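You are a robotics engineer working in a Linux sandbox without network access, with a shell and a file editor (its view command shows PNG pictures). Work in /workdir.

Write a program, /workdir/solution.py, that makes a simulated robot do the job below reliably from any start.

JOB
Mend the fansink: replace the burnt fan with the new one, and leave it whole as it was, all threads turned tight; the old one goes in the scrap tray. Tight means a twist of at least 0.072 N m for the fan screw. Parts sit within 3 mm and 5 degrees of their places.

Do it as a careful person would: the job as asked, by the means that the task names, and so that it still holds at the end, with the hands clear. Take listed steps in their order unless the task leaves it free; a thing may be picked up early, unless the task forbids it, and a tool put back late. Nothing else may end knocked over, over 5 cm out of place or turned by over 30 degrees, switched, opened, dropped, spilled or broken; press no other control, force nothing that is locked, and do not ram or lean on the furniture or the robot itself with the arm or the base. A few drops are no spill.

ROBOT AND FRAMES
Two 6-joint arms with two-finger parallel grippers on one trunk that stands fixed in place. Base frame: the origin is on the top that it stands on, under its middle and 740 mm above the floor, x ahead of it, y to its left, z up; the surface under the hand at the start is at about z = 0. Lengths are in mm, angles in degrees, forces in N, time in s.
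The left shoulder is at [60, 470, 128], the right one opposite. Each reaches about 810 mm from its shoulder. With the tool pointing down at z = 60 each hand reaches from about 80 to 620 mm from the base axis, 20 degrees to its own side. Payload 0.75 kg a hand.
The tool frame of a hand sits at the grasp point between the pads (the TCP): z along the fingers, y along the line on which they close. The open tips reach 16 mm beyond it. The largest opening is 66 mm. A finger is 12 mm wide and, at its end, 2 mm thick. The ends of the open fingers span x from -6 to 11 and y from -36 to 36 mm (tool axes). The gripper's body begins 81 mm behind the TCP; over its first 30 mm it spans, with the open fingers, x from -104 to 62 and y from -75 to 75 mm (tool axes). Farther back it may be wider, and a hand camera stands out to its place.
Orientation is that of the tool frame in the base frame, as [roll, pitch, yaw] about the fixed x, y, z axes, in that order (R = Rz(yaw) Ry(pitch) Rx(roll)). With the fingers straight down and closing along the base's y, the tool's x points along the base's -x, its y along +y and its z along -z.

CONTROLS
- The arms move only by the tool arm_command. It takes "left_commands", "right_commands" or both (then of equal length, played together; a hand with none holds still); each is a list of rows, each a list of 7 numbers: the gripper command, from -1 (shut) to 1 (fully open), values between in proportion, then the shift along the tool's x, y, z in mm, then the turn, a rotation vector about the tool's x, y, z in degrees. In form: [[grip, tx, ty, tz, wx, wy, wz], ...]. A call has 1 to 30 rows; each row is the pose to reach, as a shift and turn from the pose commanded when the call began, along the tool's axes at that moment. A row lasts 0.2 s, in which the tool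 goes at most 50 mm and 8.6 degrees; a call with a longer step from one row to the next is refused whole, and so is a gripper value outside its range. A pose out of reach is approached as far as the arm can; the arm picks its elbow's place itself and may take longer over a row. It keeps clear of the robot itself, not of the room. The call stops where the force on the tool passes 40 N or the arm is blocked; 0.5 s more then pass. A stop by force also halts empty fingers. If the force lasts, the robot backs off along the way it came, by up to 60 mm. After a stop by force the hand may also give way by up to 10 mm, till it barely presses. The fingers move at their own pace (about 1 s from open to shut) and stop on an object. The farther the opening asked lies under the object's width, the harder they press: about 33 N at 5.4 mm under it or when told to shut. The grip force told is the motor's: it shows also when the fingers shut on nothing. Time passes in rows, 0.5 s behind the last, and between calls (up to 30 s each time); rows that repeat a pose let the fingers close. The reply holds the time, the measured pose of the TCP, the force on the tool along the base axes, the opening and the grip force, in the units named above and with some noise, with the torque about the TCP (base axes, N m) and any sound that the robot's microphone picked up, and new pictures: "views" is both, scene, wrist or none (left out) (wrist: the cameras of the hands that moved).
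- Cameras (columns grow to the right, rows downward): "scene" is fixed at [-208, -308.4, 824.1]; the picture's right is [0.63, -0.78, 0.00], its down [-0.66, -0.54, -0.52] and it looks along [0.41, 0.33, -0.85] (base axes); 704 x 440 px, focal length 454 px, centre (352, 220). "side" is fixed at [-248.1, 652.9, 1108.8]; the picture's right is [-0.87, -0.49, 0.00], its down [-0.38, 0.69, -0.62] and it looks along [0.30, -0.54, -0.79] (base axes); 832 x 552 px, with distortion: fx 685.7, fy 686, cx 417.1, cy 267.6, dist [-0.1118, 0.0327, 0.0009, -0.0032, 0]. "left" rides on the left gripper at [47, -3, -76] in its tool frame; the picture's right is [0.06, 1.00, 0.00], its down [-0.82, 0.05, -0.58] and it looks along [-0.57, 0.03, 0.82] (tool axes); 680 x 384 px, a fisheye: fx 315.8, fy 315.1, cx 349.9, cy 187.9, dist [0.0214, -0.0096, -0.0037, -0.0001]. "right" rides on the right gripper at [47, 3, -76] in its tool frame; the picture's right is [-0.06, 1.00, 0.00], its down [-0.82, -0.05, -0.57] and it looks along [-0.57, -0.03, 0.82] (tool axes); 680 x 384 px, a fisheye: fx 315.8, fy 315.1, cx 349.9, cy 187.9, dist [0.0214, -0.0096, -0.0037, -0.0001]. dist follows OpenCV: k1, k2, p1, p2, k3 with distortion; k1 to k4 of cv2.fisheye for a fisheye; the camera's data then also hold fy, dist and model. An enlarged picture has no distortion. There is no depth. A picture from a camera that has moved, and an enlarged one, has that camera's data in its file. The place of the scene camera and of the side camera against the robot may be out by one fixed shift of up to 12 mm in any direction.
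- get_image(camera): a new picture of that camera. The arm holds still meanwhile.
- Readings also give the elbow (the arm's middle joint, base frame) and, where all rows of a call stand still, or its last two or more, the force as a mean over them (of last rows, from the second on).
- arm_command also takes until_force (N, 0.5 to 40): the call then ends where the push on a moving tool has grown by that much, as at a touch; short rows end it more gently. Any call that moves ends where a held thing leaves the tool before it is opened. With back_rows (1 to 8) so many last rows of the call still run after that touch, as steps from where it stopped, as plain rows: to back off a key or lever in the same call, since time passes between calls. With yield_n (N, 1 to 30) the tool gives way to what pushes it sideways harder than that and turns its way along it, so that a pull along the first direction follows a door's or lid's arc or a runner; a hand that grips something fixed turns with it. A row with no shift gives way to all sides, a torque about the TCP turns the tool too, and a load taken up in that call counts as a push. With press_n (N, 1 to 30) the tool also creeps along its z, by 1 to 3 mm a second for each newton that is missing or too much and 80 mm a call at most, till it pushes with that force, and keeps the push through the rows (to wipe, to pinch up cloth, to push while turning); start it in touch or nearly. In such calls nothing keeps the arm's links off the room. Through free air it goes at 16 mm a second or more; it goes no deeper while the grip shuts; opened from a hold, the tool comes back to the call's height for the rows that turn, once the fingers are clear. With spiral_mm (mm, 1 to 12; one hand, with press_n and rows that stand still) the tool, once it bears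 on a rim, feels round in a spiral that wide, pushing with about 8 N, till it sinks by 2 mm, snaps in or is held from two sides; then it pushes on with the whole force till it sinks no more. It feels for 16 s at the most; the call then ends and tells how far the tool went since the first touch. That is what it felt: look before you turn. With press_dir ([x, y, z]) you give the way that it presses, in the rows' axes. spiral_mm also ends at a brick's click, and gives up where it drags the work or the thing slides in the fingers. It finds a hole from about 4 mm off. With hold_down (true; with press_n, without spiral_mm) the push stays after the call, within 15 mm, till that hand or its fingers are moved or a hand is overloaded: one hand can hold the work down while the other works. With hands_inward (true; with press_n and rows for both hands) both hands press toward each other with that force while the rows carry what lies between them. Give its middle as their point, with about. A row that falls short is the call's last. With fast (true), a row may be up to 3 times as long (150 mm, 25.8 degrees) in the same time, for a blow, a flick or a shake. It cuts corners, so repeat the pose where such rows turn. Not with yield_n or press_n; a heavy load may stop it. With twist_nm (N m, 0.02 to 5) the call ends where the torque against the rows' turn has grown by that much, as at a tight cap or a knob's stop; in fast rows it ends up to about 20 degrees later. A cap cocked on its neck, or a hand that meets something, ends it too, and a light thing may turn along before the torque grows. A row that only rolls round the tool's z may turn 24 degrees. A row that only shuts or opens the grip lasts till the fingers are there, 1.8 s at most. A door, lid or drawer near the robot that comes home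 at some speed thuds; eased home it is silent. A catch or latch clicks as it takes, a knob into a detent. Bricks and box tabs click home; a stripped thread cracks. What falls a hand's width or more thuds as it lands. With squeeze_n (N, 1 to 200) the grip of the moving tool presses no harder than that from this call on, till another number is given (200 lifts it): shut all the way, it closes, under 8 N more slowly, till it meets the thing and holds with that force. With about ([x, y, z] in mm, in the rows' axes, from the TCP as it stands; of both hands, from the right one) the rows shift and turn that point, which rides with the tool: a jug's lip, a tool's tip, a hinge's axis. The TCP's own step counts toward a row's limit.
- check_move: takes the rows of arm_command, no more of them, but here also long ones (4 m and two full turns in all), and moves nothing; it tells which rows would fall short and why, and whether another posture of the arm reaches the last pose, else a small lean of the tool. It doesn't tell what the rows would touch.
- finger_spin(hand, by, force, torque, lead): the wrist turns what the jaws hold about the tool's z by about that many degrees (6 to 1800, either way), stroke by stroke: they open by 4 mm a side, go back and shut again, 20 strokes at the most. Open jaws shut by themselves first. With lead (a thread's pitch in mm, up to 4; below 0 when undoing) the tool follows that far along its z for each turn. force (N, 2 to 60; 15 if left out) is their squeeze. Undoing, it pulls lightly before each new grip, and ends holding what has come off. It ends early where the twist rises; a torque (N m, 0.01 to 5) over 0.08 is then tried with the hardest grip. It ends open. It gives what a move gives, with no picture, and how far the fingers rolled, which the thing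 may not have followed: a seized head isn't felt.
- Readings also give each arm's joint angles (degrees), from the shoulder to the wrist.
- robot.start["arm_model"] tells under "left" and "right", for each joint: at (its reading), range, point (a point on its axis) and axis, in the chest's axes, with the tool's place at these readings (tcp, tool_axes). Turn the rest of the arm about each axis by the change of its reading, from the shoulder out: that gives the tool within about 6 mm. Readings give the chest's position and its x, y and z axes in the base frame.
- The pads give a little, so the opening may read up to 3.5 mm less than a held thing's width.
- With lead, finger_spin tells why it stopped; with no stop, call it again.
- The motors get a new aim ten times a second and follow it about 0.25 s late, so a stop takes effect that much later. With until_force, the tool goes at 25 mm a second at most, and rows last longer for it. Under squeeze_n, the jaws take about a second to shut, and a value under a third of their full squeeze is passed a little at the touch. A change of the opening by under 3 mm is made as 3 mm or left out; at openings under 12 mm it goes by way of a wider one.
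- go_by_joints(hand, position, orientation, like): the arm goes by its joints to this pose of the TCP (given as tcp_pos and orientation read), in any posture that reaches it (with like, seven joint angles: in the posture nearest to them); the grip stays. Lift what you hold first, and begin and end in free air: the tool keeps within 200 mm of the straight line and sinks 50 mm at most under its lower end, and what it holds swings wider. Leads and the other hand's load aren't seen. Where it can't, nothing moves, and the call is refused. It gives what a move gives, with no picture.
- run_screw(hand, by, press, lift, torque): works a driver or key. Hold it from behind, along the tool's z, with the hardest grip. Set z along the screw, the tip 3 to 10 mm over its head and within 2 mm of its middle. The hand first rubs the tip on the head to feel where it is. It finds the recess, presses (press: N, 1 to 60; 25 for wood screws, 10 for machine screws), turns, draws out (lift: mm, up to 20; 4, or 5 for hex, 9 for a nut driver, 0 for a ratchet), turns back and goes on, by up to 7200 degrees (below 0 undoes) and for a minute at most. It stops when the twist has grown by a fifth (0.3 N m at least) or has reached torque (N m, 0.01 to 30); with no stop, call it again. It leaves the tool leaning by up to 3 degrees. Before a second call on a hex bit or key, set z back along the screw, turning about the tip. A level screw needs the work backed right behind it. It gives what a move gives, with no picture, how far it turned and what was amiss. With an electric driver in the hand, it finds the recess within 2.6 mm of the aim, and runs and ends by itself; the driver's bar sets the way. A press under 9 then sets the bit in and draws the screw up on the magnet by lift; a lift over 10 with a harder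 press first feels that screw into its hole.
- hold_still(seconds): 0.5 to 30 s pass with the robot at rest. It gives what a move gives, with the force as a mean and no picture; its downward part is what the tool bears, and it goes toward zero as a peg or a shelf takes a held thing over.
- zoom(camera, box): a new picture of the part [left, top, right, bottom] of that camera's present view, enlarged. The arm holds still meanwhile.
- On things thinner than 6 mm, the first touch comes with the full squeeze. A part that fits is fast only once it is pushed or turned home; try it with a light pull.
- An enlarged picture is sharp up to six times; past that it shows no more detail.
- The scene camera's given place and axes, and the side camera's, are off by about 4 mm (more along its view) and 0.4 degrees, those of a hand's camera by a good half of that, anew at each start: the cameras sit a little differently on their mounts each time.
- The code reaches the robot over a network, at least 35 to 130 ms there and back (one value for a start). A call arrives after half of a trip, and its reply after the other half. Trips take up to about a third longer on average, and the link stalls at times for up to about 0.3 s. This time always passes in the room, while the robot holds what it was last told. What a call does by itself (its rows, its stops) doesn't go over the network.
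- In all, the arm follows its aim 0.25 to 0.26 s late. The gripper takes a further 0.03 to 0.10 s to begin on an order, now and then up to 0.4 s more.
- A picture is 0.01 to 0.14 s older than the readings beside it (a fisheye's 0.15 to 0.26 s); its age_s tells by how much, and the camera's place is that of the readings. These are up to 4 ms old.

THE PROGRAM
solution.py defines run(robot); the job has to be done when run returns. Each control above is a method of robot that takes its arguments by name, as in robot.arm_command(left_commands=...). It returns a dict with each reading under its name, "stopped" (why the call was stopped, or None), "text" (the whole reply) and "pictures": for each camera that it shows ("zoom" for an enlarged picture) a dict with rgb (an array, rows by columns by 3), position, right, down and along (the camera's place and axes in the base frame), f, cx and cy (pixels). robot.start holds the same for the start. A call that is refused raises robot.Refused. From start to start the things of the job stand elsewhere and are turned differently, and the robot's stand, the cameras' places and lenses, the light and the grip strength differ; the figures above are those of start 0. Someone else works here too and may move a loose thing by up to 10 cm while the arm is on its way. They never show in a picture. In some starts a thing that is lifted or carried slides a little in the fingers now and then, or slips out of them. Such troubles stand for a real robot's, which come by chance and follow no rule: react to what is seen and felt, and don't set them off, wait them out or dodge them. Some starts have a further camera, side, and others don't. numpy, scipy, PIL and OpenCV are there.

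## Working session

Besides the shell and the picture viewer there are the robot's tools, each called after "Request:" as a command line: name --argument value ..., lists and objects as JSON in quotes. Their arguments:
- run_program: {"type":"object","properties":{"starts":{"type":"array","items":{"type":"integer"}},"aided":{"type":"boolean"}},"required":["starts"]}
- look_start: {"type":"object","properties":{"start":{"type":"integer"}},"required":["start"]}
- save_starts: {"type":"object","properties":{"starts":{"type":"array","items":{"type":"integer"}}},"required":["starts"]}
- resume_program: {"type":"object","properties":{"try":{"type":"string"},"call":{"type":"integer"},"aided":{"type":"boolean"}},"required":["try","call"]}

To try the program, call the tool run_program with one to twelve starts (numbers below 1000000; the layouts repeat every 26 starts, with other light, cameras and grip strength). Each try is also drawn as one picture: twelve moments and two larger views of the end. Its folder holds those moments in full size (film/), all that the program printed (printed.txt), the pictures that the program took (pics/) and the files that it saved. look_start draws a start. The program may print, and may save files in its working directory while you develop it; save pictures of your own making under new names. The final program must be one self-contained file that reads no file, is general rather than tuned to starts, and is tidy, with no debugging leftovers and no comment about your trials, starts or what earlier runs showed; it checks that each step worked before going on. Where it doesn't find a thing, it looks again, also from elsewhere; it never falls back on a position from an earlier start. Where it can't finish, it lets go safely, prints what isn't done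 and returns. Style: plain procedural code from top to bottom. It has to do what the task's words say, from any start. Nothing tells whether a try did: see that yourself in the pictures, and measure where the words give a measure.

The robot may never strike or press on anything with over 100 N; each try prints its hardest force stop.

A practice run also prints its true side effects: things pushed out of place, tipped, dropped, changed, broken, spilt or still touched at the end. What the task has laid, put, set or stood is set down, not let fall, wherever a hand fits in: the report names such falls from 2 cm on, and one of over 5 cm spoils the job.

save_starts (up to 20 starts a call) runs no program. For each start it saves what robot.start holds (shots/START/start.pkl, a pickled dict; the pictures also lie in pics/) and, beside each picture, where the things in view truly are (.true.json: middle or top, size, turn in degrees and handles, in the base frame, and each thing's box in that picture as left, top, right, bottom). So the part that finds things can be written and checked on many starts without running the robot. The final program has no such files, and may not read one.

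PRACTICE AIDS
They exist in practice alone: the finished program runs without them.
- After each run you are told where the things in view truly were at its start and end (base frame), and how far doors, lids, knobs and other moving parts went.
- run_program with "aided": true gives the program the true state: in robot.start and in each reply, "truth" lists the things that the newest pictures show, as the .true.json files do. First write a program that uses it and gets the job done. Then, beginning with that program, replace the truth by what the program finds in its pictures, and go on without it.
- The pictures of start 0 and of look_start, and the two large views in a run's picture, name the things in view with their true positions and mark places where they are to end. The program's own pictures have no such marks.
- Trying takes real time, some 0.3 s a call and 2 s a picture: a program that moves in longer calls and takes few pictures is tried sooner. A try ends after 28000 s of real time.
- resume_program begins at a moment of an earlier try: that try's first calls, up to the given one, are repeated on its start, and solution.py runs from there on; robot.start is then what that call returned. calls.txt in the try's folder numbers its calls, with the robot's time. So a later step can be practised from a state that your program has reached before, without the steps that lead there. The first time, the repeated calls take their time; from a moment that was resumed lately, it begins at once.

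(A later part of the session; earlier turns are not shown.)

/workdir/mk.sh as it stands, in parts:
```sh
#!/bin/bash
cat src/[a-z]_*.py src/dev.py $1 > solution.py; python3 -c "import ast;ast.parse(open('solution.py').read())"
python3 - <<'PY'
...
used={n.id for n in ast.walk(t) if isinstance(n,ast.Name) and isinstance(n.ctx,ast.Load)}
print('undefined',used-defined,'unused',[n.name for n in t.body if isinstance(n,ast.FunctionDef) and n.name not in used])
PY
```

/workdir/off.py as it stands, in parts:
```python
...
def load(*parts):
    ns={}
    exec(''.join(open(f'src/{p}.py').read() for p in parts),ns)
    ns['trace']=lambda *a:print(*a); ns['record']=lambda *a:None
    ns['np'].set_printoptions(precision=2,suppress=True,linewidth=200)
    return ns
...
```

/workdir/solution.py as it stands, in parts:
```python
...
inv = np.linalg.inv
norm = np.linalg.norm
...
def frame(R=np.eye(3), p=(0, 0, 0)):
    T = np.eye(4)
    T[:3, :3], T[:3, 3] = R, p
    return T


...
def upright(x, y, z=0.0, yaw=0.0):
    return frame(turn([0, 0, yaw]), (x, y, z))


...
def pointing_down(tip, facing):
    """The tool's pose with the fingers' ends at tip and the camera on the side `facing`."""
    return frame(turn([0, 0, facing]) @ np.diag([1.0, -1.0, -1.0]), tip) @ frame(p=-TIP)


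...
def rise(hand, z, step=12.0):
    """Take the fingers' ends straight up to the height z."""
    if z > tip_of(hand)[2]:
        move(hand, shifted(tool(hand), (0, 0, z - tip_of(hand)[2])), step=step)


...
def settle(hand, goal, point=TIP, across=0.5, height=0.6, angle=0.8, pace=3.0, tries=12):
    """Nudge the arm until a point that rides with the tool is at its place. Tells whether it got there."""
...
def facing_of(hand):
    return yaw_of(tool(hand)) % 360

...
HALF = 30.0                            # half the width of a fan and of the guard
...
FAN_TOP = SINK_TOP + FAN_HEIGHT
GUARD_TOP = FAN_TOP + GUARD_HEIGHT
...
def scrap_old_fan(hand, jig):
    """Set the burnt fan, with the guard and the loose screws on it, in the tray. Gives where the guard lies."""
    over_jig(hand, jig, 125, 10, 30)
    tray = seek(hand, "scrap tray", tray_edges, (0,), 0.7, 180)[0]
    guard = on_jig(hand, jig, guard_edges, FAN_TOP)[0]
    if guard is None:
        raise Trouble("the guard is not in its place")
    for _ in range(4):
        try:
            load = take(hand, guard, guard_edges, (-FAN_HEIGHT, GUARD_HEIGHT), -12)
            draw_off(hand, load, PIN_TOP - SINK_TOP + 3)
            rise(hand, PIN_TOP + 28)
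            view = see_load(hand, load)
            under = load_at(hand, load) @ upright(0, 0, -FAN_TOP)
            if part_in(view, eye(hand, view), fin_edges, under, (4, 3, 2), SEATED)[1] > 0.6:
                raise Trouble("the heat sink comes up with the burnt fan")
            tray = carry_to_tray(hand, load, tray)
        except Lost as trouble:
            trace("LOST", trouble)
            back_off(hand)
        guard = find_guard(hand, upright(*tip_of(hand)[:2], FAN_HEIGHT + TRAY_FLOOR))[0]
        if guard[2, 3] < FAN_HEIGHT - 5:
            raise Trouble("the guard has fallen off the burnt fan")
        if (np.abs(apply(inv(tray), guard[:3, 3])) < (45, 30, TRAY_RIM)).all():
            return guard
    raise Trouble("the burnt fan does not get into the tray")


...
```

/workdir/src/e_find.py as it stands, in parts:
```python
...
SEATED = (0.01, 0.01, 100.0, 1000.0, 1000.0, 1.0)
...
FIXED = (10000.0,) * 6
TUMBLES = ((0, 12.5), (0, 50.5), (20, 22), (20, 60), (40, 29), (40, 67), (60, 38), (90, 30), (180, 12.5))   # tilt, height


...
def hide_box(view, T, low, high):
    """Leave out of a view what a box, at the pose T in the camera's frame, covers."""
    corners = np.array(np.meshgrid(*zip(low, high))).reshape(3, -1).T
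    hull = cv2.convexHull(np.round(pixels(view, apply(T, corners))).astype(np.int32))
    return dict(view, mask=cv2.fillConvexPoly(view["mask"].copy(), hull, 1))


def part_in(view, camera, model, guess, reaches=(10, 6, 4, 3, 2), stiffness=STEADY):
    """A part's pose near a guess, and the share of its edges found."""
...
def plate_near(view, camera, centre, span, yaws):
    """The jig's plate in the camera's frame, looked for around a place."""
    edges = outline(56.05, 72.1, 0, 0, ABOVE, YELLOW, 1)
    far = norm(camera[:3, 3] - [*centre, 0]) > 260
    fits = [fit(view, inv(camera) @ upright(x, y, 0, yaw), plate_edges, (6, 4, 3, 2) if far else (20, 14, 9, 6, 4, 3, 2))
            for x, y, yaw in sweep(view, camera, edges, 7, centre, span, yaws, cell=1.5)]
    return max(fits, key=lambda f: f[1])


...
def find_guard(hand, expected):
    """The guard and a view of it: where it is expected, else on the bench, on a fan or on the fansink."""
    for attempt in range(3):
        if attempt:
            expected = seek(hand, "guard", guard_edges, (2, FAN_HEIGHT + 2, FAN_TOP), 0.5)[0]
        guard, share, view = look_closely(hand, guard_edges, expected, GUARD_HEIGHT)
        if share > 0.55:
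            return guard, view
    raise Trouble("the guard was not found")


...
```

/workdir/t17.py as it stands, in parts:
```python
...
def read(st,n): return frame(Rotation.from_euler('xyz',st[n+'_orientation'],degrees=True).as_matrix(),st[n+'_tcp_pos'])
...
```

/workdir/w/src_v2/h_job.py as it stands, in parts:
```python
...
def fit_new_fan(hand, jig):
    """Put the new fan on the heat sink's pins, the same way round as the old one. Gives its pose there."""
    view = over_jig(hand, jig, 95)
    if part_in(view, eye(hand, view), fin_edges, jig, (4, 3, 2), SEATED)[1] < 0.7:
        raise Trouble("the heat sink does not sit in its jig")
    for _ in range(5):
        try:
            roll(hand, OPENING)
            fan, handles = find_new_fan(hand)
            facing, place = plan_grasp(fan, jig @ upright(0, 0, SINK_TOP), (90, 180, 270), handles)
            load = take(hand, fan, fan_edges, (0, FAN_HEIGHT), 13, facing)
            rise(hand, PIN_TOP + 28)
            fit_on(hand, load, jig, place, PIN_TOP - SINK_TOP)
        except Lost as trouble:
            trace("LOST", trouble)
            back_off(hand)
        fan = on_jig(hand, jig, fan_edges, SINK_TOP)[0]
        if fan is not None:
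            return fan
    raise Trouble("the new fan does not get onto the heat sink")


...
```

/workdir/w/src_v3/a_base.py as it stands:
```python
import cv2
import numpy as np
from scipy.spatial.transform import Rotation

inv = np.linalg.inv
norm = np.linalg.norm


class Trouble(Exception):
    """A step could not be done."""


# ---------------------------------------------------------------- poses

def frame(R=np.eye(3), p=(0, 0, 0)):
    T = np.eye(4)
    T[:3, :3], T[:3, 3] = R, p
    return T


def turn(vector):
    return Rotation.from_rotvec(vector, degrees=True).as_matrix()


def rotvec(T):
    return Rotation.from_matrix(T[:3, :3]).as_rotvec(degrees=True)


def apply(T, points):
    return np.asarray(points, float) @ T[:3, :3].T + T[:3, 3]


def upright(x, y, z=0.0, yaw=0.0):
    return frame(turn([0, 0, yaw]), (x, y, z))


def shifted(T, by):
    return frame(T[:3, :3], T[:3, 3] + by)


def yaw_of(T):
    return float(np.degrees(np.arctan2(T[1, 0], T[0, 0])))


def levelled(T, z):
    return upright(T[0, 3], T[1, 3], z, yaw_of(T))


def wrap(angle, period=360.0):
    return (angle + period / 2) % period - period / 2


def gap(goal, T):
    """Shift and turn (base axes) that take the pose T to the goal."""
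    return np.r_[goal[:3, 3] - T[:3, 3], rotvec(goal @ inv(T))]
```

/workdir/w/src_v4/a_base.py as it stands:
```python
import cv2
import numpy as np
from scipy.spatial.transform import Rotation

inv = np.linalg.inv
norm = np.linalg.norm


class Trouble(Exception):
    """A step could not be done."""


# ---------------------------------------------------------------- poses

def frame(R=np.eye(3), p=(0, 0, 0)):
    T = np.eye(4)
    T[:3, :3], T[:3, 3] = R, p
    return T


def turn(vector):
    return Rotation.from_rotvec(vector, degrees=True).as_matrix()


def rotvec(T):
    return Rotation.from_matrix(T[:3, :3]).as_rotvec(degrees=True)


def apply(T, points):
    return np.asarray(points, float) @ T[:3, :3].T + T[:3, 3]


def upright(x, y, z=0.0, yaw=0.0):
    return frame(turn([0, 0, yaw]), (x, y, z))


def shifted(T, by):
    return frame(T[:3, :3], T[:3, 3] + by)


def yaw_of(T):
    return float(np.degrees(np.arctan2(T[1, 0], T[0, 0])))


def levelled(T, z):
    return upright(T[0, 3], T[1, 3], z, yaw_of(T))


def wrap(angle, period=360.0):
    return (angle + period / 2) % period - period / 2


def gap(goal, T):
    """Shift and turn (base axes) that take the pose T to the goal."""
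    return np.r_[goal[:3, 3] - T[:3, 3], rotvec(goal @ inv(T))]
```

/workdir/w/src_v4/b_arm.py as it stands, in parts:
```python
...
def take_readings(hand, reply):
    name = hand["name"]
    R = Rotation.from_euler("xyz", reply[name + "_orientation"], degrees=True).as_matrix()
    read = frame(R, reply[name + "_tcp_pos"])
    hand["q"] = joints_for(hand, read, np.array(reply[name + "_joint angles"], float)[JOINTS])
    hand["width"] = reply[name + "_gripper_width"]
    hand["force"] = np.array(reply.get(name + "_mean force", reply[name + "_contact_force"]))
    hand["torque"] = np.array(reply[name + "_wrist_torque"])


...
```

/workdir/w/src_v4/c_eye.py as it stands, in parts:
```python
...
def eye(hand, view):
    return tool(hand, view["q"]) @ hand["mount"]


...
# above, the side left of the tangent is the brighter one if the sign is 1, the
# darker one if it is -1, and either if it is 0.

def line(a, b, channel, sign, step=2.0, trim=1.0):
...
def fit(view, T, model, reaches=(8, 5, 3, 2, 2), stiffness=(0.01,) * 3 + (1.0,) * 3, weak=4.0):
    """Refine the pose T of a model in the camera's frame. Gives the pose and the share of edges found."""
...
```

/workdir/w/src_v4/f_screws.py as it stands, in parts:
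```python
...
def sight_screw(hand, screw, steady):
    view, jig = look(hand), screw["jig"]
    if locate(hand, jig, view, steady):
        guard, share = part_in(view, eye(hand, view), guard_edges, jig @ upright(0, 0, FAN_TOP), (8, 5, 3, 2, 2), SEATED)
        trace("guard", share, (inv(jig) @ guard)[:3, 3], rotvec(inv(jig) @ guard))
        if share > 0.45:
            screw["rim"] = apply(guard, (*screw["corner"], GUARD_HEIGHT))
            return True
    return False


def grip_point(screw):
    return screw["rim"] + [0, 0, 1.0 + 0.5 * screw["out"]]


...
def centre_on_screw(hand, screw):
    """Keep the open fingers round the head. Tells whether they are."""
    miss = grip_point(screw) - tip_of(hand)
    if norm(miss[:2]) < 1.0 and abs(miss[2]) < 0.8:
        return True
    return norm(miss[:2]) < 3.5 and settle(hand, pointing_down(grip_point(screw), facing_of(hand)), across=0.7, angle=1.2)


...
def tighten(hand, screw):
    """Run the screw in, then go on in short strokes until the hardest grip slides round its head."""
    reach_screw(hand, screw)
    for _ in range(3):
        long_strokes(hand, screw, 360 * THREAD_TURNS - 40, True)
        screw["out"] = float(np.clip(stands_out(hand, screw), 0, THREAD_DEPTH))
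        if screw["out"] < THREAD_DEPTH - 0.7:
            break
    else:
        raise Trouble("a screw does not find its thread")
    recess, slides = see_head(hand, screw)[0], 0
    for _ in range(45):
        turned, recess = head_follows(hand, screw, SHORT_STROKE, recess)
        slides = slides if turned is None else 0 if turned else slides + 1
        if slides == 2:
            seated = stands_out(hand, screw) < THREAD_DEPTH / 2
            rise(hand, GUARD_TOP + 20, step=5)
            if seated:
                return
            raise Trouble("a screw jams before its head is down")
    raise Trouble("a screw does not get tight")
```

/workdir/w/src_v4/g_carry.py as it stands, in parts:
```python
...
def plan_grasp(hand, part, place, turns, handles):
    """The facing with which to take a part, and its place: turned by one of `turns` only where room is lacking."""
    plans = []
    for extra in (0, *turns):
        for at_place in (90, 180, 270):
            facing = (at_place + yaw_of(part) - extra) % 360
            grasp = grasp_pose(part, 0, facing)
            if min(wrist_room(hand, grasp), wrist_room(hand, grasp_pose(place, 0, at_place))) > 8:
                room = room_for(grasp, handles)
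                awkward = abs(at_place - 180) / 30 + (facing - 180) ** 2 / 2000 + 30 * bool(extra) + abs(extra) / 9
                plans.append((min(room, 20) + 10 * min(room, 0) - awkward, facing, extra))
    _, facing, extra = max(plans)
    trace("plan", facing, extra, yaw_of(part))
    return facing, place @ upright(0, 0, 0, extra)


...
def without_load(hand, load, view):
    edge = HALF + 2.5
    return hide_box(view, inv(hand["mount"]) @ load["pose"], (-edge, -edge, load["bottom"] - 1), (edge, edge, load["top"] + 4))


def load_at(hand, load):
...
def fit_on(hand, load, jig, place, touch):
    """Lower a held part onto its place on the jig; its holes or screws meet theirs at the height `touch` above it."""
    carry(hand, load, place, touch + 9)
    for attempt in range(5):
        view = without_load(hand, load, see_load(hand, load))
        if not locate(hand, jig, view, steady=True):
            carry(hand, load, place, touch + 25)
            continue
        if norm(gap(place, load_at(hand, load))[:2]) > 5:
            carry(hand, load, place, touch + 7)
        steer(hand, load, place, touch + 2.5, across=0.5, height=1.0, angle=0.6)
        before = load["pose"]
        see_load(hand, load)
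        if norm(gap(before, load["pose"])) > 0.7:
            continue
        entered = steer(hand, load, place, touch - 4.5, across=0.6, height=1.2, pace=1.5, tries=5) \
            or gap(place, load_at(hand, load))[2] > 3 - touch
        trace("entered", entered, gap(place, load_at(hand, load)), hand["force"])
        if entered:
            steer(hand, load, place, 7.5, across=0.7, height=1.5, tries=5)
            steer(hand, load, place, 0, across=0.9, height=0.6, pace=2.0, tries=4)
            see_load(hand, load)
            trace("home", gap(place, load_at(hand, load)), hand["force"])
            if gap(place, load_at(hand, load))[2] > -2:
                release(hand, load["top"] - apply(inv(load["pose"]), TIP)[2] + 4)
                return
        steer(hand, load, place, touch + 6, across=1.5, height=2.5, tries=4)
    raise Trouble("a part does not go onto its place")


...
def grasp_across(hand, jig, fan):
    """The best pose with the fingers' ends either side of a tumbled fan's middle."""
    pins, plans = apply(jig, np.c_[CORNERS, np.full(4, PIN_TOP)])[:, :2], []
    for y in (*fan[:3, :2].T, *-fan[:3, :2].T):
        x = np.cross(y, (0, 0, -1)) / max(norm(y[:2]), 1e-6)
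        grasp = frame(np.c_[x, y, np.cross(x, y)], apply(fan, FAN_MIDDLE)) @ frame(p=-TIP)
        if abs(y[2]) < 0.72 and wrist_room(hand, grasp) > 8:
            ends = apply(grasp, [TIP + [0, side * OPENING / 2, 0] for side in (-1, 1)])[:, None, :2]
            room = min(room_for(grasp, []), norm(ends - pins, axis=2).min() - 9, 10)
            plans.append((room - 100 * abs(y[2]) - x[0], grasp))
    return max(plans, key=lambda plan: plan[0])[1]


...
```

Request:
run_program --starts '[50,51,52,53,54,55,56,57,58,59,60,61]' --aided true

```text
start 50: the program ran to its end; ended at 675 s after 523 calls; force stops 0; side effects: none; picture: runs/037_start50/film.png
truly, at the start (base frame, mm): server heat sink middle [110.0, 0.0, 39.0], turned -90.0 degrees; new fan middle [85.0, -207.0, 13.0], turned -65.0 degrees; finger guard middle [110.0, 0.0, 66.0], turned -90.0 degrees; fan screw middle [134.0, -25.0, 54.0], turned -90.0 degrees; burnt fan middle [110.0, 0.0, 51.0], turned -90.0 degrees; scrap tray top [76.0, 191.0, 4.0], turned -81.0 degrees; cold plate leaflet middle [336.0, -210.0, 133.0], turned 90.0 degrees; fansink leaflet middle [352.0, 264.0, 133.0], turned -85.0 degrees; dust cap middle [535.0, 171.0, 10.0], turned 90.0 degrees; scrap tray middle [76.0, 191.0, 18.0], turned -81.0 degrees; copper base plate middle [580.0, -160.0, 9.0], turned 90.0 degrees; hose fitting middle [615.0, 176.0, 23.0], turned 90.0 degrees; short cross screwdriver middle [-10.0, -233.0, 69.0], turned -90.0 degrees; hex driver middle [602.0, 340.0, 69.0], turned 90.0 degrees; manifold block middle [580.0, -305.0, 8.0], turned 90.0 degrees; fibre gasket middle [685.0, -160.0, 18.0], turned 90.0 degrees
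truly, at the end (base frame, mm): server heat sink middle [110.0, 0.0, 39.0], turned -90.0 degrees; new fan middle [110.0, 0.0, 51.0], turned -91.0 degrees; finger guard middle [110.0, 0.0, 66.0], turned -91.0 degrees; fan screw middle [86.0, 25.0, 54.0], turned 127.0 degrees; fan screw middle [134.0, -25.0, 54.0], turned 130.0 degrees; burnt fan middle [77.0, 194.0, 17.0], turned -90.0 degrees; scrap tray top [76.0, 191.0, 4.0], turned -81.0 degrees; short cross screwdriver middle [-10.0, -233.0, 69.0], turned -90.0 degrees; scrap tray middle [76.0, 191.0, 18.0], turned -81.0 degrees; fansink leaflet middle [352.0, 264.0, 133.0], turned -85.0 degrees; cold plate leaflet middle [336.0, -210.0, 133.0], turned 90.0 degrees
The fansink is mended.

start 51: the program ran to its end; ended at 658 s after 527 calls; force stops 0; side effects: none; picture: runs/037_start51/film.png
truly, at the start (base frame, mm): server heat sink middle [110.0, 0.0, 39.0], turned -90.0 degrees; new fan middle [161.0, -246.0, 13.0], turned 130.0 degrees; finger guard middle [110.0, 0.0, 66.0], turned -90.0 degrees; fan screw middle [86.0, 24.0, 54.0], turned -90.0 degrees; fan screw middle [134.0, -25.0, 54.0], turned -90.0 degrees; burnt fan middle [110.0, 0.0, 51.0], turned -90.0 degrees; scrap tray top [129.0, 219.0, 4.0], turned -84.0 degrees; cold plate leaflet middle [336.0, -210.0, 133.0], turned 90.0 degrees; fansink leaflet middle [365.0, 296.0, 133.0], turned -96.0 degrees; dust cap middle [535.0, 171.0, 10.0], turned 90.0 degrees; dust cap middle [535.0, 229.0, 10.0], turned 90.0 degrees; scrap tray middle [129.0, 219.0, 18.0], turned -84.0 degrees; copper base plate middle [580.0, -160.0, 9.0], turned 90.0 degrees; hose fitting middle [615.0, 176.0, 23.0], turned 90.0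 degrees; hex driver middle [602.0, 340.0, 69.0], turned 90.0 degrees; manifold block middle [580.0, -305.0, 8.0], turned 90.0 degrees
truly, at the end (base frame, mm): server heat sink middle [110.0, 0.0, 39.0], turned -90.0 degrees; new fan middle [110.0, 0.0, 51.0], turned -90.0 degrees; finger guard middle [110.0, 0.0, 66.0], turned -90.0 degrees; fan screw middle [86.0, 25.0, 54.0], turned 126.0 degrees; fan screw middle [134.0, -25.0, 54.0], turned 120.0 degrees; burnt fan middle [129.0, 220.0, 17.0], turned -89.0 degrees; scrap tray top [129.0, 219.0, 4.0], turned -84.0 degrees; short cross screwdriver middle [-10.0, -233.0, 69.0], turned -90.0 degrees; scrap tray middle [129.0, 219.0, 18.0], turned -84.0 degrees; cold plate leaflet middle [336.0, -210.0, 133.0], turned 90.0 degrees; fansink leaflet middle [365.0, 296.0, 133.0], turned -96.0 degrees
The fansink is mended.

start 52: the program ran to its end; ended at 650 s after 532 calls; force stops 0; side effects: none; picture: runs/037_start52/film.png
truly, at the start (base frame, mm): server heat sink middle [110.0, -50.0, 39.0], turned -90.0 degrees; new fan middle [69.0, -186.0, 13.0], turned -91.0 degrees; finger guard middle [110.0, -50.0, 66.0], turned -90.0 degrees; fan screw middle [85.0, -26.0, 54.0], turned -90.0 degrees; fan screw middle [134.0, -75.0, 54.0], turned -90.0 degrees; burnt fan middle [110.0, -50.0, 51.0], turned -90.0 degrees; scrap tray top [139.0, 225.0, 4.0], turned -114.0 degrees; fansink leaflet middle [378.0, 196.0, 133.0], turned -91.0 degrees; cold plate leaflet middle [347.0, -264.0, 133.0], turned 92.0 degrees; scrap tray middle [139.0, 225.0, 18.0], turned -114.0 degrees; short cross screwdriver middle [-10.0, -283.0, 69.0], turned -90.0 degrees; hose fitting middle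 [615.0, 174.0, 23.0], turned 90.0 degrees; copper base plate middle [580.0, -210.0, 9.0], turned 90.0 degrees; hex driver middle [602.0, 290.0, 69.0], turned 90.0 degrees
truly, at the end (base frame, mm): server heat sink middle [110.0, -50.0, 39.0], turned -91.0 degrees; new fan middle [110.0, -50.0, 51.0], turned -91.0 degrees; finger guard middle [110.0, -50.0, 66.0], turned -91.0 degrees; fan screw middle [86.0, -25.0, 54.0], turned 133.0 degrees; fan screw middle [134.0, -75.0, 54.0], turned 128.0 degrees; burnt fan middle [146.0, 221.0, 17.0], turned -90.0 degrees; scrap tray top [139.0, 225.0, 4.0], turned -114.0 degrees; short cross screwdriver middle [-10.0, -283.0, 69.0], turned -90.0 degrees; scrap tray middle [139.0, 225.0, 18.0], turned -114.0 degrees; cold plate leaflet middle [347.0, -264.0, 133.0], turned 92.0 degrees; fansink leaflet middle [378.0, 196.0, 133.0], turned -91.0 degrees
The fansink is mended.

start 53: the simulator could not run this start; take another

start 54: the program ran to its end; ended at 656 s after 543 calls; force stops 0; side effects: none; picture: runs/037_start54/film.png
truly, at the start (base frame, mm): server heat sink middle [110.0, 0.0, 39.0], turned -90.0 degrees; new fan middle [107.0, -288.0, 13.0], turned -47.0 degrees; finger guard middle [110.0, 0.0, 66.0], turned -90.0 degrees; fan screw middle [134.0, -25.0, 54.0], turned -90.0 degrees; burnt fan middle [110.0, 0.0, 51.0], turned -90.0 degrees; scrap tray top [96.0, 246.0, 4.0], turned -92.0 degrees; cold plate leaflet middle [336.0, -210.0, 133.0], turned 90.0 degrees; fansink leaflet middle [339.0, 281.0, 133.0], turned -75.0 degrees; scrap tray middle [96.0, 246.0, 18.0], turned -92.0 degrees; hose fitting middle [615.0, 224.0, 23.0], turned 90.0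 degrees; copper base plate middle [580.0, -160.0, 9.0], turned 90.0 degrees; hex driver middle [602.0, 340.0, 69.0], turned 90.0 degrees; short cross screwdriver middle [-10.0, -233.0, 69.0], turned -90.0 degrees; manifold block middle [580.0, -305.0, 8.0], turned 90.0 degrees; skived fin insert middle [695.0, 50.0, 7.0], turned 90.0 degrees; skived fin insert middle [695.0, -25.0, 7.0], turned 90.0 degrees
truly, at the end (base frame, mm): server heat sink middle [110.0, 0.0, 39.0], turned -90.0 degrees; new fan middle [110.0, 0.0, 51.0], turned -90.0 degrees; finger guard middle [110.0, 0.0, 66.0], turned -91.0 degrees; fan screw middle [86.0, 25.0, 54.0], turned 132.0 degrees; fan screw middle [134.0, -25.0, 54.0], turned 123.0 degrees; burnt fan middle [90.0, 243.0, 17.0], turned -90.0 degrees; scrap tray top [96.0, 246.0, 4.0], turned -92.0 degrees; short cross screwdriver middle [-10.0, -233.0, 69.0], turned -90.0 degrees; scrap tray middle [96.0, 246.0, 18.0], turned -92.0 degrees; cold plate leaflet middle [336.0, -210.0, 133.0], turned 90.0 degrees; fansink leaflet middle [339.0, 281.0, 133.0], turned -75.0 degrees
The fansink is mended.

start 55: the simulator could not run this start; take another

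start 56: the simulator could not run this start; take another

start 57: the simulator could not run this start; take another

start 58: the program ran to its end; ended at 663 s after 520 calls; force stops 0; side effects: none; picture: runs/037_start58/film.png
truly, at the start (base frame, mm): server heat sink middle [110.0, 0.0, 39.0], turned -90.0 degrees; new fan middle [99.0, -296.0, 13.0], turned 6.0 degrees; finger guard middle [110.0, 0.0, 66.0], turned -90.0 degrees; fan screw middle [86.0, 24.0, 54.0], turned -90.0 degrees; fan screw middle [134.0, -25.0, 54.0], turned -90.0 degrees; burnt fan middle [110.0, 0.0, 51.0], turned -90.0 degrees; scrap tray top [54.0, 206.0, 4.0], turned -81.0 degrees; cold plate leaflet middle [336.0, -210.0, 133.0], turned 90.0 degrees; manifold block middle [580.0, -305.0, 8.0], turned 90.0 degrees; fansink leaflet middle [330.0, 289.0, 133.0], turned -101.0 degrees; copper base plate middle [580.0, -160.0, 9.0], turned 90.0 degrees; scrap tray middle [54.0, 206.0, 18.0], turned -81.0 degrees; fibre gasket middle [685.0, -160.0, 18.0], turned 90.0 degrees; dust cap middle [535.0, 171.0, 10.0], turned 90.0 degrees; short cross screwdriver middle [-10.0, -233.0, 69.0], turned -90.0 degrees; dust cap middle [535.0, 229.0, 10.0], turned 90.0 degrees
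truly, at the end (base frame, mm): server heat sink middle [110.0, 0.0, 39.0], turned -91.0 degrees; new fan middle [110.0, 0.0, 51.0], turned -91.0 degrees; finger guard middle [110.0, 0.0, 66.0], turned -91.0 degrees; fan screw middle [86.0, 25.0, 54.0], turned 126.0 degrees; fan screw middle [134.0, -25.0, 54.0], turned 131.0 degrees; burnt fan middle [56.0, 206.0, 17.0], turned -90.0 degrees; scrap tray top [54.0, 206.0, 4.0], turned -81.0 degrees; short cross screwdriver middle [-10.0, -233.0, 69.0], turned -90.0 degrees; scrap tray middle [54.0, 206.0, 18.0], turned -81.0 degrees; fansink leaflet middle [330.0, 289.0, 133.0], turned -101.0 degrees; cold plate leaflet middle [336.0, -210.0, 133.0], turned 90.0 degrees
The fansink is mended.

start 59: the program ran to its end; ended at 676 s after 558 calls; force stops 0; side effects: none; picture: runs/037_start59/film.png
truly, at the start (base frame, mm): server heat sink middle [110.0, 0.0, 39.0], turned -90.0 degrees; new fan middle [162.0, -193.0, 13.0], turned -78.0 degrees; finger guard middle [110.0, 0.0, 66.0], turned -90.0 degrees; burnt fan middle [110.0, 0.0, 51.0], turned -90.0 degrees; scrap tray top [22.0, 255.0, 4.0], turned -102.0 degrees; cold plate leaflet middle [343.0, -209.0, 133.0], turned 93.0 degrees; fansink leaflet middle [282.0, 319.0, 133.0], turned -96.0 degrees; dust cap middle [535.0, 171.0, 10.0], turned 90.0 degrees; dust cap middle [535.0, 229.0, 10.0], turned 90.0 degrees; copper base plate middle [580.0, -160.0, 9.0], turned 90.0 degrees; hex driver middle [602.0, 340.0, 69.0], turned 90.0 degrees; hose fitting middle [615.0, 176.0, 23.0], turned 90.0 degrees; hose fitting middle [615.0, 224.0, 23.0], turned 90.0 degrees; manifold block middle [580.0, -305.0, 8.0], turned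 90.0 degrees; short cross screwdriver middle [-10.0, -233.0, 69.0], turned -90.0 degrees; socket screw middle [695.0, 215.0, 18.0], turned 90.0 degrees
truly, at the end (base frame, mm): server heat sink middle [110.0, 0.0, 39.0], turned -90.0 degrees; new fan middle [110.0, 0.0, 50.0], turned -90.0 degrees; finger guard middle [110.0, 0.0, 66.0], turned -90.0 degrees; fan screw middle [85.0, 25.0, 54.0], turned 117.0 degrees; fan screw middle [134.0, -25.0, 54.0], turned 132.0 degrees; burnt fan middle [26.0, 251.0, 17.0], turned -90.0 degrees; scrap tray top [22.0, 255.0, 4.0], turned -102.0 degrees; short cross screwdriver middle [-10.0, -233.0, 69.0], turned -90.0 degrees; fansink leaflet middle [282.0, 319.0, 133.0], turned -96.0 degrees; scrap tray middle [22.0, 255.0, 18.0], turned -102.0 degrees; cold plate leaflet middle [343.0, -209.0, 133.0], turned 93.0 degrees
The fansink is mended.

start 60: the program ran to its end; ended at 653 s after 537 calls; force stops 0; side effects: none; picture: runs/037_start60/film.png
truly, at the start (base frame, mm): server heat sink middle [110.0, 0.0, 39.0], turned -90.0 degrees; new fan middle [91.0, -159.0, 13.0], turned -95.0 degrees; finger guard middle [110.0, 0.0, 66.0], turned -90.0 degrees; fan screw middle [134.0, -25.0, 54.0], turned -90.0 degrees; burnt fan middle [110.0, 0.0, 51.0], turned -90.0 degrees; scrap tray top [48.0, 204.0, 4.0], turned -112.0 degrees; cold plate leaflet middle [336.0, -210.0, 133.0], turned 90.0 degrees; fansink leaflet middle [347.0, 253.0, 133.0], turned -75.0 degrees; copper base plate middle [580.0, -160.0, 9.0], turned 90.0 degrees; scrap tray middle [48.0, 204.0, 18.0], turned -112.0 degrees; hex driver middle [602.0, 340.0, 69.0], turned 90.0 degrees; short cross screwdriver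 middle [-10.0, -233.0, 69.0], turned -90.0 degrees; manifold block middle [580.0, -305.0, 8.0], turned 90.0 degrees; hose fitting middle [615.0, 176.0, 23.0], turned 90.0 degrees; hose fitting middle [615.0, 224.0, 23.0], turned 90.0 degrees; fibre gasket middle [685.0, -160.0, 18.0], turned 90.0 degrees
truly, at the end (base frame, mm): server heat sink middle [110.0, 0.0, 39.0], turned -90.0 degrees; new fan middle [110.0, 0.0, 50.0], turned -90.0 degrees; finger guard middle [110.0, 0.0, 66.0], turned -91.0 degrees; fan screw middle [86.0, 25.0, 54.0], turned 123.0 degrees; fan screw middle [134.0, -25.0, 54.0], turned 125.0 degrees; burnt fan middle [46.0, 206.0, 17.0], turned -90.0 degrees; scrap tray top [48.0, 204.0, 4.0], turned -112.0 degrees; short cross screwdriver middle [-10.0, -233.0, 69.0], turned -90.0 degrees; scrap tray middle [48.0, 204.0, 18.0], turned -112.0 degrees; cold plate leaflet middle [336.0, -210.0, 133.0], turned 90.0 degrees; fansink leaflet middle [347.0, 253.0, 133.0], turned -75.0 degrees
The fansink is mended.

start 61: the program ran to its end; ended at 674 s after 569 calls; force stops 0; side effects: none; picture: runs/037_start61/film.png
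truly, at the start (base frame, mm): server heat sink middle [110.0, 0.0, 39.0], turned -90.0 degrees; new fan middle [127.0, -178.0, 13.0], turned -139.0 degrees; finger guard middle [110.0, 0.0, 66.0], turned -90.0 degrees; fan screw middle [85.0, 24.0, 54.0], turned -90.0 degrees; fan screw middle [134.0, -25.0, 54.0], turned -90.0 degrees; burnt fan middle [110.0, 0.0, 51.0], turned -90.0 degrees; scrap tray top [8.0, 173.0, 4.0], turned -80.0 degrees; fansink leaflet middle [306.0, 337.0, 133.0], turned -80.0 degrees; cold plate leaflet middle [336.0, -210.0, 133.0], turned 90.0 degrees; dust cap middle [535.0, 171.0, 10.0], turned 90.0 degrees; dust cap middle [535.0, 229.0, 10.0], turned 90.0 degrees; manifold block middle [580.0, -305.0, 8.0], turned 90.0 degrees; hex driver middle [601.0, 341.0, 69.0], turned 90.0 degrees; hose fitting middle [615.0, 176.0, 23.0], turned 90.0 degrees; hose fitting middle [615.0, 224.0, 23.0], turned 90.0 degrees; scrap tray middle [8.0, 173.0, 18.0], turned -80.0 degrees
truly, at the end (base frame, mm): server heat sink middle [110.0, 0.0, 39.0], turned -90.0 degrees; new fan middle [110.0, 0.0, 51.0], turned -90.0 degrees; finger guard middle [110.0, 0.0, 66.0], turned -90.0 degrees; fan screw middle [86.0, 25.0, 54.0], turned 131.0 degrees; fan screw middle [134.0, -25.0, 54.0], turned 131.0 degrees; burnt fan middle [14.0, 178.0, 17.0], turned -89.0 degrees; scrap tray top [8.0, 173.0, 4.0], turned -80.0 degrees; short cross screwdriver middle [-10.0, -233.0, 69.0], turned -90.0 degrees; fansink leaflet middle [306.0, 337.0, 133.0], turned -80.0 degrees; scrap tray middle [8.0, 173.0, 18.0], turned -80.0 degrees; cold plate leaflet middle [336.0, -210.0, 133.0], turned 90.0 degrees
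The fansink is mended.
```

```bash
cd /workdir; ls -d runs/037_*; grep -hE "LOST|TROUBLE|^plan|^entered|^home|^flat|^on jig" runs/037_*/log.txt | cut -c1-130 | head -130; ls runs/037_start53 2>/dev/null | head
```

```text
runs/037_start50
runs/037_start51
runs/037_start52
runs/037_start54
runs/037_start58
runs/037_start59
runs/037_start60
runs/037_start61
on jig guard_edges 0.79 [-0.03 -0.   -0.26  0.   -0.    0.04]
on jig guard_edges 0.79 [-0.2  -0.61 -0.31  0.   -0.    0.03]
flat True
plan 204.01 0 24.01
entered True [  0.28  -0.1  -27.12   0.09   0.    -0.08] [0.6 2.5 4.4]
home [-0.24  0.15 -0.36  0.46 -0.01  0.09] [0.19 1.43 7.28]
on jig fan_edges 0.89 [ 0.2   0.06  0.33 -0.    0.   -0.05]
plan 179.49 0 -0.51
entered True [ -0.49  -0.16 -28.11  -0.18   0.07   0.09] [  1.3 -11.7   1.9]
home [ 0.22 -0.85 -0.25 -0.14 -0.04  0.02] [ 0.41 -6.22  4.2 ]
on jig guard_edges 0.73 [ 0.44  0.84 -0.41  0.   -0.    0.07]
on jig guard_edges 0.71 [ 0.23  0.44 -0.3  -0.   -0.   -0.55]
on jig guard_edges 0.74 [ 0.08  0.06 -0.46 -0.   -0.   -0.12]
on jig guard_edges 0.81 [-0.13 -0.12 -0.04 -0.    0.    0.19]
flat True
plan 129.34 0 -140.66
entered True [  0.42  -0.07 -26.64   0.    -0.04  -0.06] [-0.6 -3.2  0.6]
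home [ 0.09 -0.6  -0.55 -0.05  0.08 -0.01] [-0.13 -0.14  4.27]
on jig fan_edges 0.87 [ 0.25  0.61  0.65  0.    0.   -0.01]
plan 179.6 0 -0.4
entered True [  0.01  -0.21 -28.49  -0.19  -0.02  -0.07] [ 1.3 -2.3  0.9]
home [-0.04  0.02 -0.16 -0.26  0.07  0.02] [-0.05 -1.63  5.96]
on jig guard_edges 0.77 [ 0.36  0.5  -0.09  0.   -0.    0.01]
on jig guard_edges 0.73 [-0.28  0.21 -0.4   0.   -0.   -0.53]
on jig guard_edges 0.83 [ 0.07 -0.04 -0.25  0.    0.   -0.02]
on jig guard_edges 0.74 [ 0.17 -0.63 -0.33 -0.    0.   -0.01]
flat True
plan 267.1 0 -2.9
entered True [  0.06  -0.37 -27.33  -0.13  -0.01  -0.01] [0.  1.2 3.1]
home [ 0.17  0.02 -0.3   0.12 -0.04 -0.11] [-0.46 -2.62  4.15]
on jig fan_edges 0.85 [0.31 0.66 0.57 0.   0.   0.04]
plan 178.31 0 -1.69
entered True [ -0.96   0.02 -29.78  -0.06   0.18  -0.04] [-0.2 -1.1  3.4]
home [-0.19 -0.35 -0.23 -0.32 -0.3  -0.07] [-0.95  2.08  3.4 ]
on jig guard_edges 0.8 [ 0.35  0.74 -0.48 -0.   -0.   -0.07]
on jig guard_edges 0.67 [ 0.39  0.29 -0.29 -0.    0.   -0.52]
on jig guard_edges 0.76 [ 0.09  0.04 -0.42 -0.   -0.   -0.04]
on jig guard_edges 0.83 [ 0.17 -0.33 -0.66 -0.   -0.    0.  ]
flat True
plan 219.94 0 39.94
entered True [  0.07   0.01 -27.26   0.27   0.04   0.06] [0.7 7.3 3.1]
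home [-0.02 -0.67 -0.25  0.04  0.01  0.09] [1.24 9.04 6.61]
on jig fan_edges 0.89 [ 0.47  0.58  0.49  0.   -0.   -0.3 ]
plan 176.54 0 -3.46
entered True [  0.18   0.47 -29.89   0.05   0.09  -0.13] [ 0.2 -3.9  3.9]
home [ 0.15  0.05  0.15 -0.38  0.15 -0.24] [ 0.23 -1.94  5.25]
on jig guard_edges 0.76 [ 0.    0.18 -0.4   0.   -0.   -0.15]
on jig guard_edges 0.73 [-0.1   0.51 -0.44  0.   -0.01 -0.4 ]
on jig guard_edges 0.88 [ 0.05 -0.02 -0.11  0.   -0.01 -0.08]
on jig guard_edges 0.81 [ 0.17 -0.56 -0.07 -0.   -0.    0.29]
flat True
plan 276.63 0 96.63
entered True [  0.34  -0.13 -27.69   0.    -0.04  -0.1 ] [-0.8 -1.3  1.5]
home [-0.1  -0.26 -0.45  0.04 -0.02  0.27] [ 0.76  8.29 10.1 ]
on jig fan_edges 0.85 [-0.25 -0.2   0.6  -0.    0.    0.01]
plan 180.36 0 0.36
entered True [ -0.22   0.3  -28.82   0.12   0.03  -0.06] [ 0.1 -2.7  1.4]
home [-0.3   0.23 -0.32 -0.37 -0.23 -0.27] [  0.51 -10.68   4.38]
on jig guard_edges 0.66 [ 0.2   0.02 -0.02  0.   -0.    0.25]
on jig guard_edges 0.77 [ 0.22 -0.41 -0.04 -0.   -0.   -0.64]
on jig guard_edges 0.77 [ 0.06 -0.2  -0.24  0.   -0.    0.07]
on jig guard_edges 0.76 [-0.2  -0.54 -0.35  0.   -0.    0.47]
flat True
plan 194.57 0 14.57
entered True [ -0.02  -0.27 -26.65   0.21   0.17  -0.04] [ -0.6 -10.4  -1.2]
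home [ 0.4  -0.41 -0.51 -0.06 -0.43 -0.01] [0.34 2.42 3.37]
on jig fan_edges 0.93 [-0.34 -0.21  0.74  0.   -0.   -0.14]
plan 182.29 0 2.29
entered True [  0.27  -0.1  -29.23  -0.21  -0.13   0.21] [-1.1  5.1  1.2]
home [ 0.27 -0.1  -0.27 -0.17 -0.01 -0.15] [  1.25 -10.17   4.81]
on jig guard_edges 0.7 [-0.41 -0.3  -0.05  0.    0.    0.11]
on jig guard_edges 0.76 [-0.43 -0.41 -0.18  0.   -0.   -0.16]
on jig guard_edges 0.77 [ 0.01 -0.09 -0.11 -0.   -0.   -0.06]
on jig guard_edges 0.63 [-0.1  -0.25 -0.42 -0.   -0.    0.3 ]
flat True
plan 170.89 0 -9.11
LOST a part is not where it was
on jig fan_edges 0.28 [-1.03  2.62  1.88  0.   -0.    0.04]
on jig fan_edges 0.4 [-4.81  0.52  4.57  0.   -0.   -0.03]
flat True
plan 171.36 0 -8.64
entered True [ -0.14   0.02 -27.51   0.1   -0.04  -0.  ] [0.9 3.9 2.8]
home [ 0.16 -0.42 -0.46  0.12 -0.54 -0.22] [0.98 9.81 5.27]
on jig fan_edges 0.78 [0.21 0.73 0.73 0.   0.   0.03]
plan 176.23 0 -3.77
entered True [  0.19   0.79 -28.92   0.1   -0.18  -0.03] [-0.9 -1.9  4.4]
home [-0.02 -0.33 -0.26 -0.21 -0.03  0.05] [-0.52  0.99  2.08]
on jig guard_edges 0.71 [-0.21  0.85 -0.31  0.    0.    0.02]
on jig guard_edges 0.73 [-0.25  0.13  0.1   0.    0.   -0.45]
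on jig guard_edges 0.64 [ 0.12 -0.05 -0.5   0.    0.    0.  ]
on jig guard_edges 0.68 [ 0.08 -0.52 -0.42  0.    0.   -0.05]
flat True
plan 132.65 0 -47.35
entered False [ -0.08   0.5  -29.2    0.2   -0.04  -0.1 ] [-0.7 -1.7  2.1]
entered True [ -0.14   0.21 -26.53   0.18  -0.07  -0.07] [-0.5 -2.9  2.2]
home [-0.13 -0.32 -0.66  0.03  0.01 -0.08] [0.04 0.1  4.45]
on jig fan_edges 0.89 [-0.15  0.61  0.58  0.    0.   -0.02]
plan 181.78 0 1.78
entered True [  0.03  -0.46 -29.93  -0.2   -0.1    0.12] [-0.6  4.5  0.5]
home [0.18 0.26 0.57 0.03 0.09 0.06] [ 0.07 -5.16  2.64]
on jig guard_edges 0.75 [ 0.27  0.62 -0.74 -0.    0.    0.02]
on jig guard_edges 0.67 [ 0.48  0.19 -0.57  0.    0.   -0.43]
```

Request:
look_start --start 53

```text
start 53: the simulator could not run this start; take another
```

```bash
cd /workdir && python3 - <<'E'
p='src/a_base.py'; s=open(p).read()
doc='''"""Mend the fansink.

1. The right hand undoes the two fan screws with its fingers; they stay in their holes.
2. The left hand sets the burnt fan, with the guard and the screws on it, in the scrap tray.
3. The right hand puts the new fan on the heat sink's pins.
4. The left hand brings the guard back, with the screws hanging in it.
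5. The right hand runs the screws in until its hardest grip slides round their heads.

Things are found by fitting their edges in the hand cameras' pictures. The jig's plate
serves as the landmark that corrects the arms' readings. Lengths are in mm, angles in degrees.
"""

'''
if not s.startswith('"""'):
    s=doc+s
open(p,'w').write(s)

p='src/g_carry.py'; s=open(p).read()
old='''    _, facing, extra = max(plans)
'''
new='''    if not plans:
        raise Trouble("the wrist cannot take a part the right way round")
    _, facing, extra = max(plans)
'''
assert old in s; s=s.replace(old,new)
old='''    return max(plans, key=lambda plan: plan[0])[1]
'''
new='''    if not plans:
        raise Trouble("the fallen fan cannot be reached")
    return max(plans, key=lambda plan: plan[0])[1]
'''
assert old in s; s=s.replace(old,new)
open(p,'w').write(s)

p='src/b_arm.py'; s=open(p).read()
old='''    hand["torque"] = np.array(reply[name + "_wrist_torque"])
'''
s=s.replace(old,'')
open(p,'w').write(s)
E
grep -n 'hand\["torque"\]' src/*.py
cat > fin.py <<'E'
"""Build the final solution.py from src/, without the tracing."""
import ast, builtins, glob, re
src = "".join(open(p).read() for p in sorted(glob.glob("src/[a-z]_*.py")))
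out = []
for l in src.split("\n"):
    if re.match(r'\s*(trace|note|record|save)\(', l) or re.match(r'\s*(view\["last_fit"\]|hand\["force"\]) =', l):
        continue
    out.append(l.replace("except Lost as trouble:", "except Lost:"))
text = "\n".join(out)
t = ast.parse(text)
defined = {n.name for n in ast.walk(t) if isinstance(n, (ast.FunctionDef, ast.ClassDef, ast.ExceptHandler))} | {n.id for n in ast.walk(t) if isinstance(n, ast.Name) and isinstance(n.ctx, ast.Store)} | {a.arg for n in ast.walk(t) if isinstance(n, ast.arguments) for a in n.args + [x for x in (n.vararg, n.kwarg) if x]} | set(dir(builtins)) | {"np", "cv2", "Rotation"}
used = {n.id for n in ast.walk(t) if isinstance(n, ast.Name) and isinstance(n.ctx, ast.Load)}
print("undefined", used - defined)
print("unused top-level", [n.name for n in t.body if isinstance(n, (ast.FunctionDef, ast.ClassDef)) and n.name not in used],
      [x.id for n in t.body if isinstance(n, ast.Assign) for tg in n.targets for x in ast.walk(tg) if isinstance(x, ast.Name) and x.id not in used])
for f in t.body:
    if isinstance(f, ast.FunctionDef):
        st = {n.id for n in ast.walk(f) if isinstance(n, ast.Name) and isinstance(n.ctx, ast.Store)} | {a.arg for a in f.args.args}
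        ld = {n.id for n in ast.walk(f) if isinstance(n, ast.Name) and isinstance(n.ctx, ast.Load)}
        if st - ld - {"_"}:
            print("unused in", f.name, st - ld - {"_"})
print("long lines", [(i + 1, len(l)) for i, l in enumerate(out) if len(l) > 120])
print("lines", len(out))
open("solution.py", "w").write(text)
E
python3 fin.py; grep -nE 'trace|DEV|truth|pickle|open\(|last_fit|"force"|print\(' solution.py
```

```text
undefined set()
unused top-level ['run'] []
unused in fin_edges {'at'}
unused in ring_edges {'at'}
unused in blade_edges {'at'}
unused in reach_screw {'attempt'}
unused in fit_on {'attempt'}
long lines [(626, 122), (688, 121), (856, 121), (886, 122), (1083, 127)]
lines 1397
1389:        print("The fansink is mended.")
1391:        print(f"Stopped: {trouble}. Not done: {', '.join(to_do)}.")
1396:                print(f"The {hand['name']} hand could not be taken away: {trouble}.")
```

```bash
cd /workdir && for n in 626 688 856 886 1083; do sed -n ${n}p solution.py; done; python3 - <<'E'
def sub(p,old,new):
    s=open(p).read(); assert s.count(old)==1,(p,old,s.count(old)); open(p,'w').write(s.replace(old,new))
sub('src/e_find.py','''TUMBLES = ((0, 12.5), (0, 50.5), (20, 22), (20, 60), (40, 29), (40, 67), (60, 38), (90, 30), (180, 12.5))   # tilt, height
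''','''# How a fan can lie on the bench, on the heat sink or against it: its tilt and the height of its middle.
TUMBLES = ((0, 12.5), (0, 50.5), (20, 22), (20, 60), (40, 29), (40, 67), (60, 38), (90, 30), (180, 12.5))
''')
sub('src/e_find.py','''    far = norm(camera[:3, 3] - [*centre, 0]) > 260
    fits = [fit(view, inv(camera) @ upright(x, y, 0, yaw), plate_edges, (6, 4, 3, 2) if far else (20, 14, 9, 6, 4, 3, 2))
''','''    reaches = (6, 4, 3, 2) if norm(camera[:3, 3] - [*centre, 0]) > 260 else (20, 14, 9, 6, 4, 3, 2)
    fits = [fit(view, inv(camera) @ upright(x, y, 0, yaw), plate_edges, reaches)
''')
sub('src/f_screws.py','''        guard, share = part_in(view, eye(hand, view), guard_edges, jig @ upright(0, 0, FAN_TOP), (8, 5, 3, 2, 2), SEATED)
''','''        place = jig @ upright(0, 0, FAN_TOP)
        guard, share = part_in(view, eye(hand, view), guard_edges, place, (8, 5, 3, 2, 2), SEATED)
''')
sub('src/f_screws.py','''    return norm(miss[:2]) < 3.5 and settle(hand, pointing_down(grip_point(screw), facing_of(hand)), across=0.7, angle=1.2)
''','''    goal = pointing_down(grip_point(screw), facing_of(hand))
    return norm(miss[:2]) < 3.5 and settle(hand, goal, across=0.7, angle=1.2)
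''')
sub('src/g_carry.py','''    edge = HALF + 2.5
    return hide_box(view, inv(hand["mount"]) @ load["pose"], (-edge, -edge, load["bottom"] - 1), (edge, edge, load["top"] + 4))
''','''    edge = HALF + 2.5
    low, high = (-edge, -edge, load["bottom"] - 1), (edge, edge, load["top"] + 4)
    return hide_box(view, inv(hand["mount"]) @ load["pose"], low, high)
''')
sub('src/f_screws.py','''    for attempt in range(3):
        rise(hand, GUARD_TOP + 14''','''    for _ in range(3):
        rise(hand, GUARD_TOP + 14''')
sub('src/g_carry.py','''    for attempt in range(5):
        view = without_load''','''    for _ in range(5):
        view = without_load''')
sub('src/c_eye.py','''# darker one if it is -1, and either if it is 0.
''','''# darker one if it is -1, and either if it is 0. A part's model is a function that
# gives its edges as they show from the point `at`, in the part's own frame.
''')
E
python3 fin.py; sed -n 1,30p solution.py; sed -n '/^def run(robot)/,$p' solution.py
```

```text
TUMBLES = ((0, 12.5), (0, 50.5), (20, 22), (20, 60), (40, 29), (40, 67), (60, 38), (90, 30), (180, 12.5))   # tilt, height
    fits = [fit(view, inv(camera) @ upright(x, y, 0, yaw), plate_edges, (6, 4, 3, 2) if far else (20, 14, 9, 6, 4, 3, 2))
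        guard, share = part_in(view, eye(hand, view), guard_edges, jig @ upright(0, 0, FAN_TOP), (8, 5, 3, 2, 2), SEATED)
    return norm(miss[:2]) < 3.5 and settle(hand, pointing_down(grip_point(screw), facing_of(hand)), across=0.7, angle=1.2)
    return hide_box(view, inv(hand["mount"]) @ load["pose"], (-edge, -edge, load["bottom"] - 1), (edge, edge, load["top"] + 4))
undefined set()
unused top-level ['run'] []
unused in fin_edges {'at'}
unused in ring_edges {'at'}
unused in blade_edges {'at'}
long lines []
lines 1402
"""Mend the fansink.

1. The right hand undoes the two fan screws with its fingers; they stay in their holes.
2. The left hand sets the burnt fan, with the guard and the screws on it, in the scrap tray.
3. The right hand puts the new fan on the heat sink's pins.
4. The left hand brings the guard back, with the screws hanging in it.
5. The right hand runs the screws in until its hardest grip slides round their heads.

Things are found by fitting their edges in the hand cameras' pictures. The jig's plate
serves as the landmark that corrects the arms' readings. Lengths are in mm, angles in degrees.
"""

import cv2
import numpy as np
from scipy.spatial.transform import Rotation

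inv = np.linalg.inv
norm = np.linalg.norm


class Trouble(Exception):
    """A step could not be done."""


# ---------------------------------------------------------------- poses

def frame(R=np.eye(3), p=(0, 0, 0)):
    T = np.eye(4)
    T[:3, :3], T[:3, 3] = R, p
    return T
def run(robot):
    left, right = new_hand(robot, "left"), new_hand(robot, "right")
    to_do = ["undo the screws", "put the burnt fan in the scrap tray", "fit the new fan", "put the guard back",
             "tighten the screws"]
    try:
        clear_the_bench(left)
        clear_the_bench(right)
        travel(left, lookouts(left)[0])
        calibrate_mount(left, look(left, WIDE_BOX))
        jig = find_jig(right)
        corners = undo_screws(right, jig)
        to_do.pop(0)
        park(right)
        guard = scrap_old_fan(left, jig)
        to_do.pop(0)
        park(left)
        check_sink(right, jig)
        fan = fit_new_fan(right, jig)
        to_do.pop(0)
        park(right)
        return_guard(left, jig, guard, fan, corners)
        to_do.pop(0)
        park(left)
        tighten_screws(right, jig, corners)
        park(right)
        print("The fansink is mended.")
    except (Trouble, robot.Refused) as trouble:
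        print(f"Stopped: {trouble}. Not done: {', '.join(to_do)}.")
        for hand in (left, right):
            try:
                let_go(hand)
            except (Trouble, robot.Refused) as trouble:
                print(f"The {hand['name']} hand could not be taken away: {trouble}.")
```

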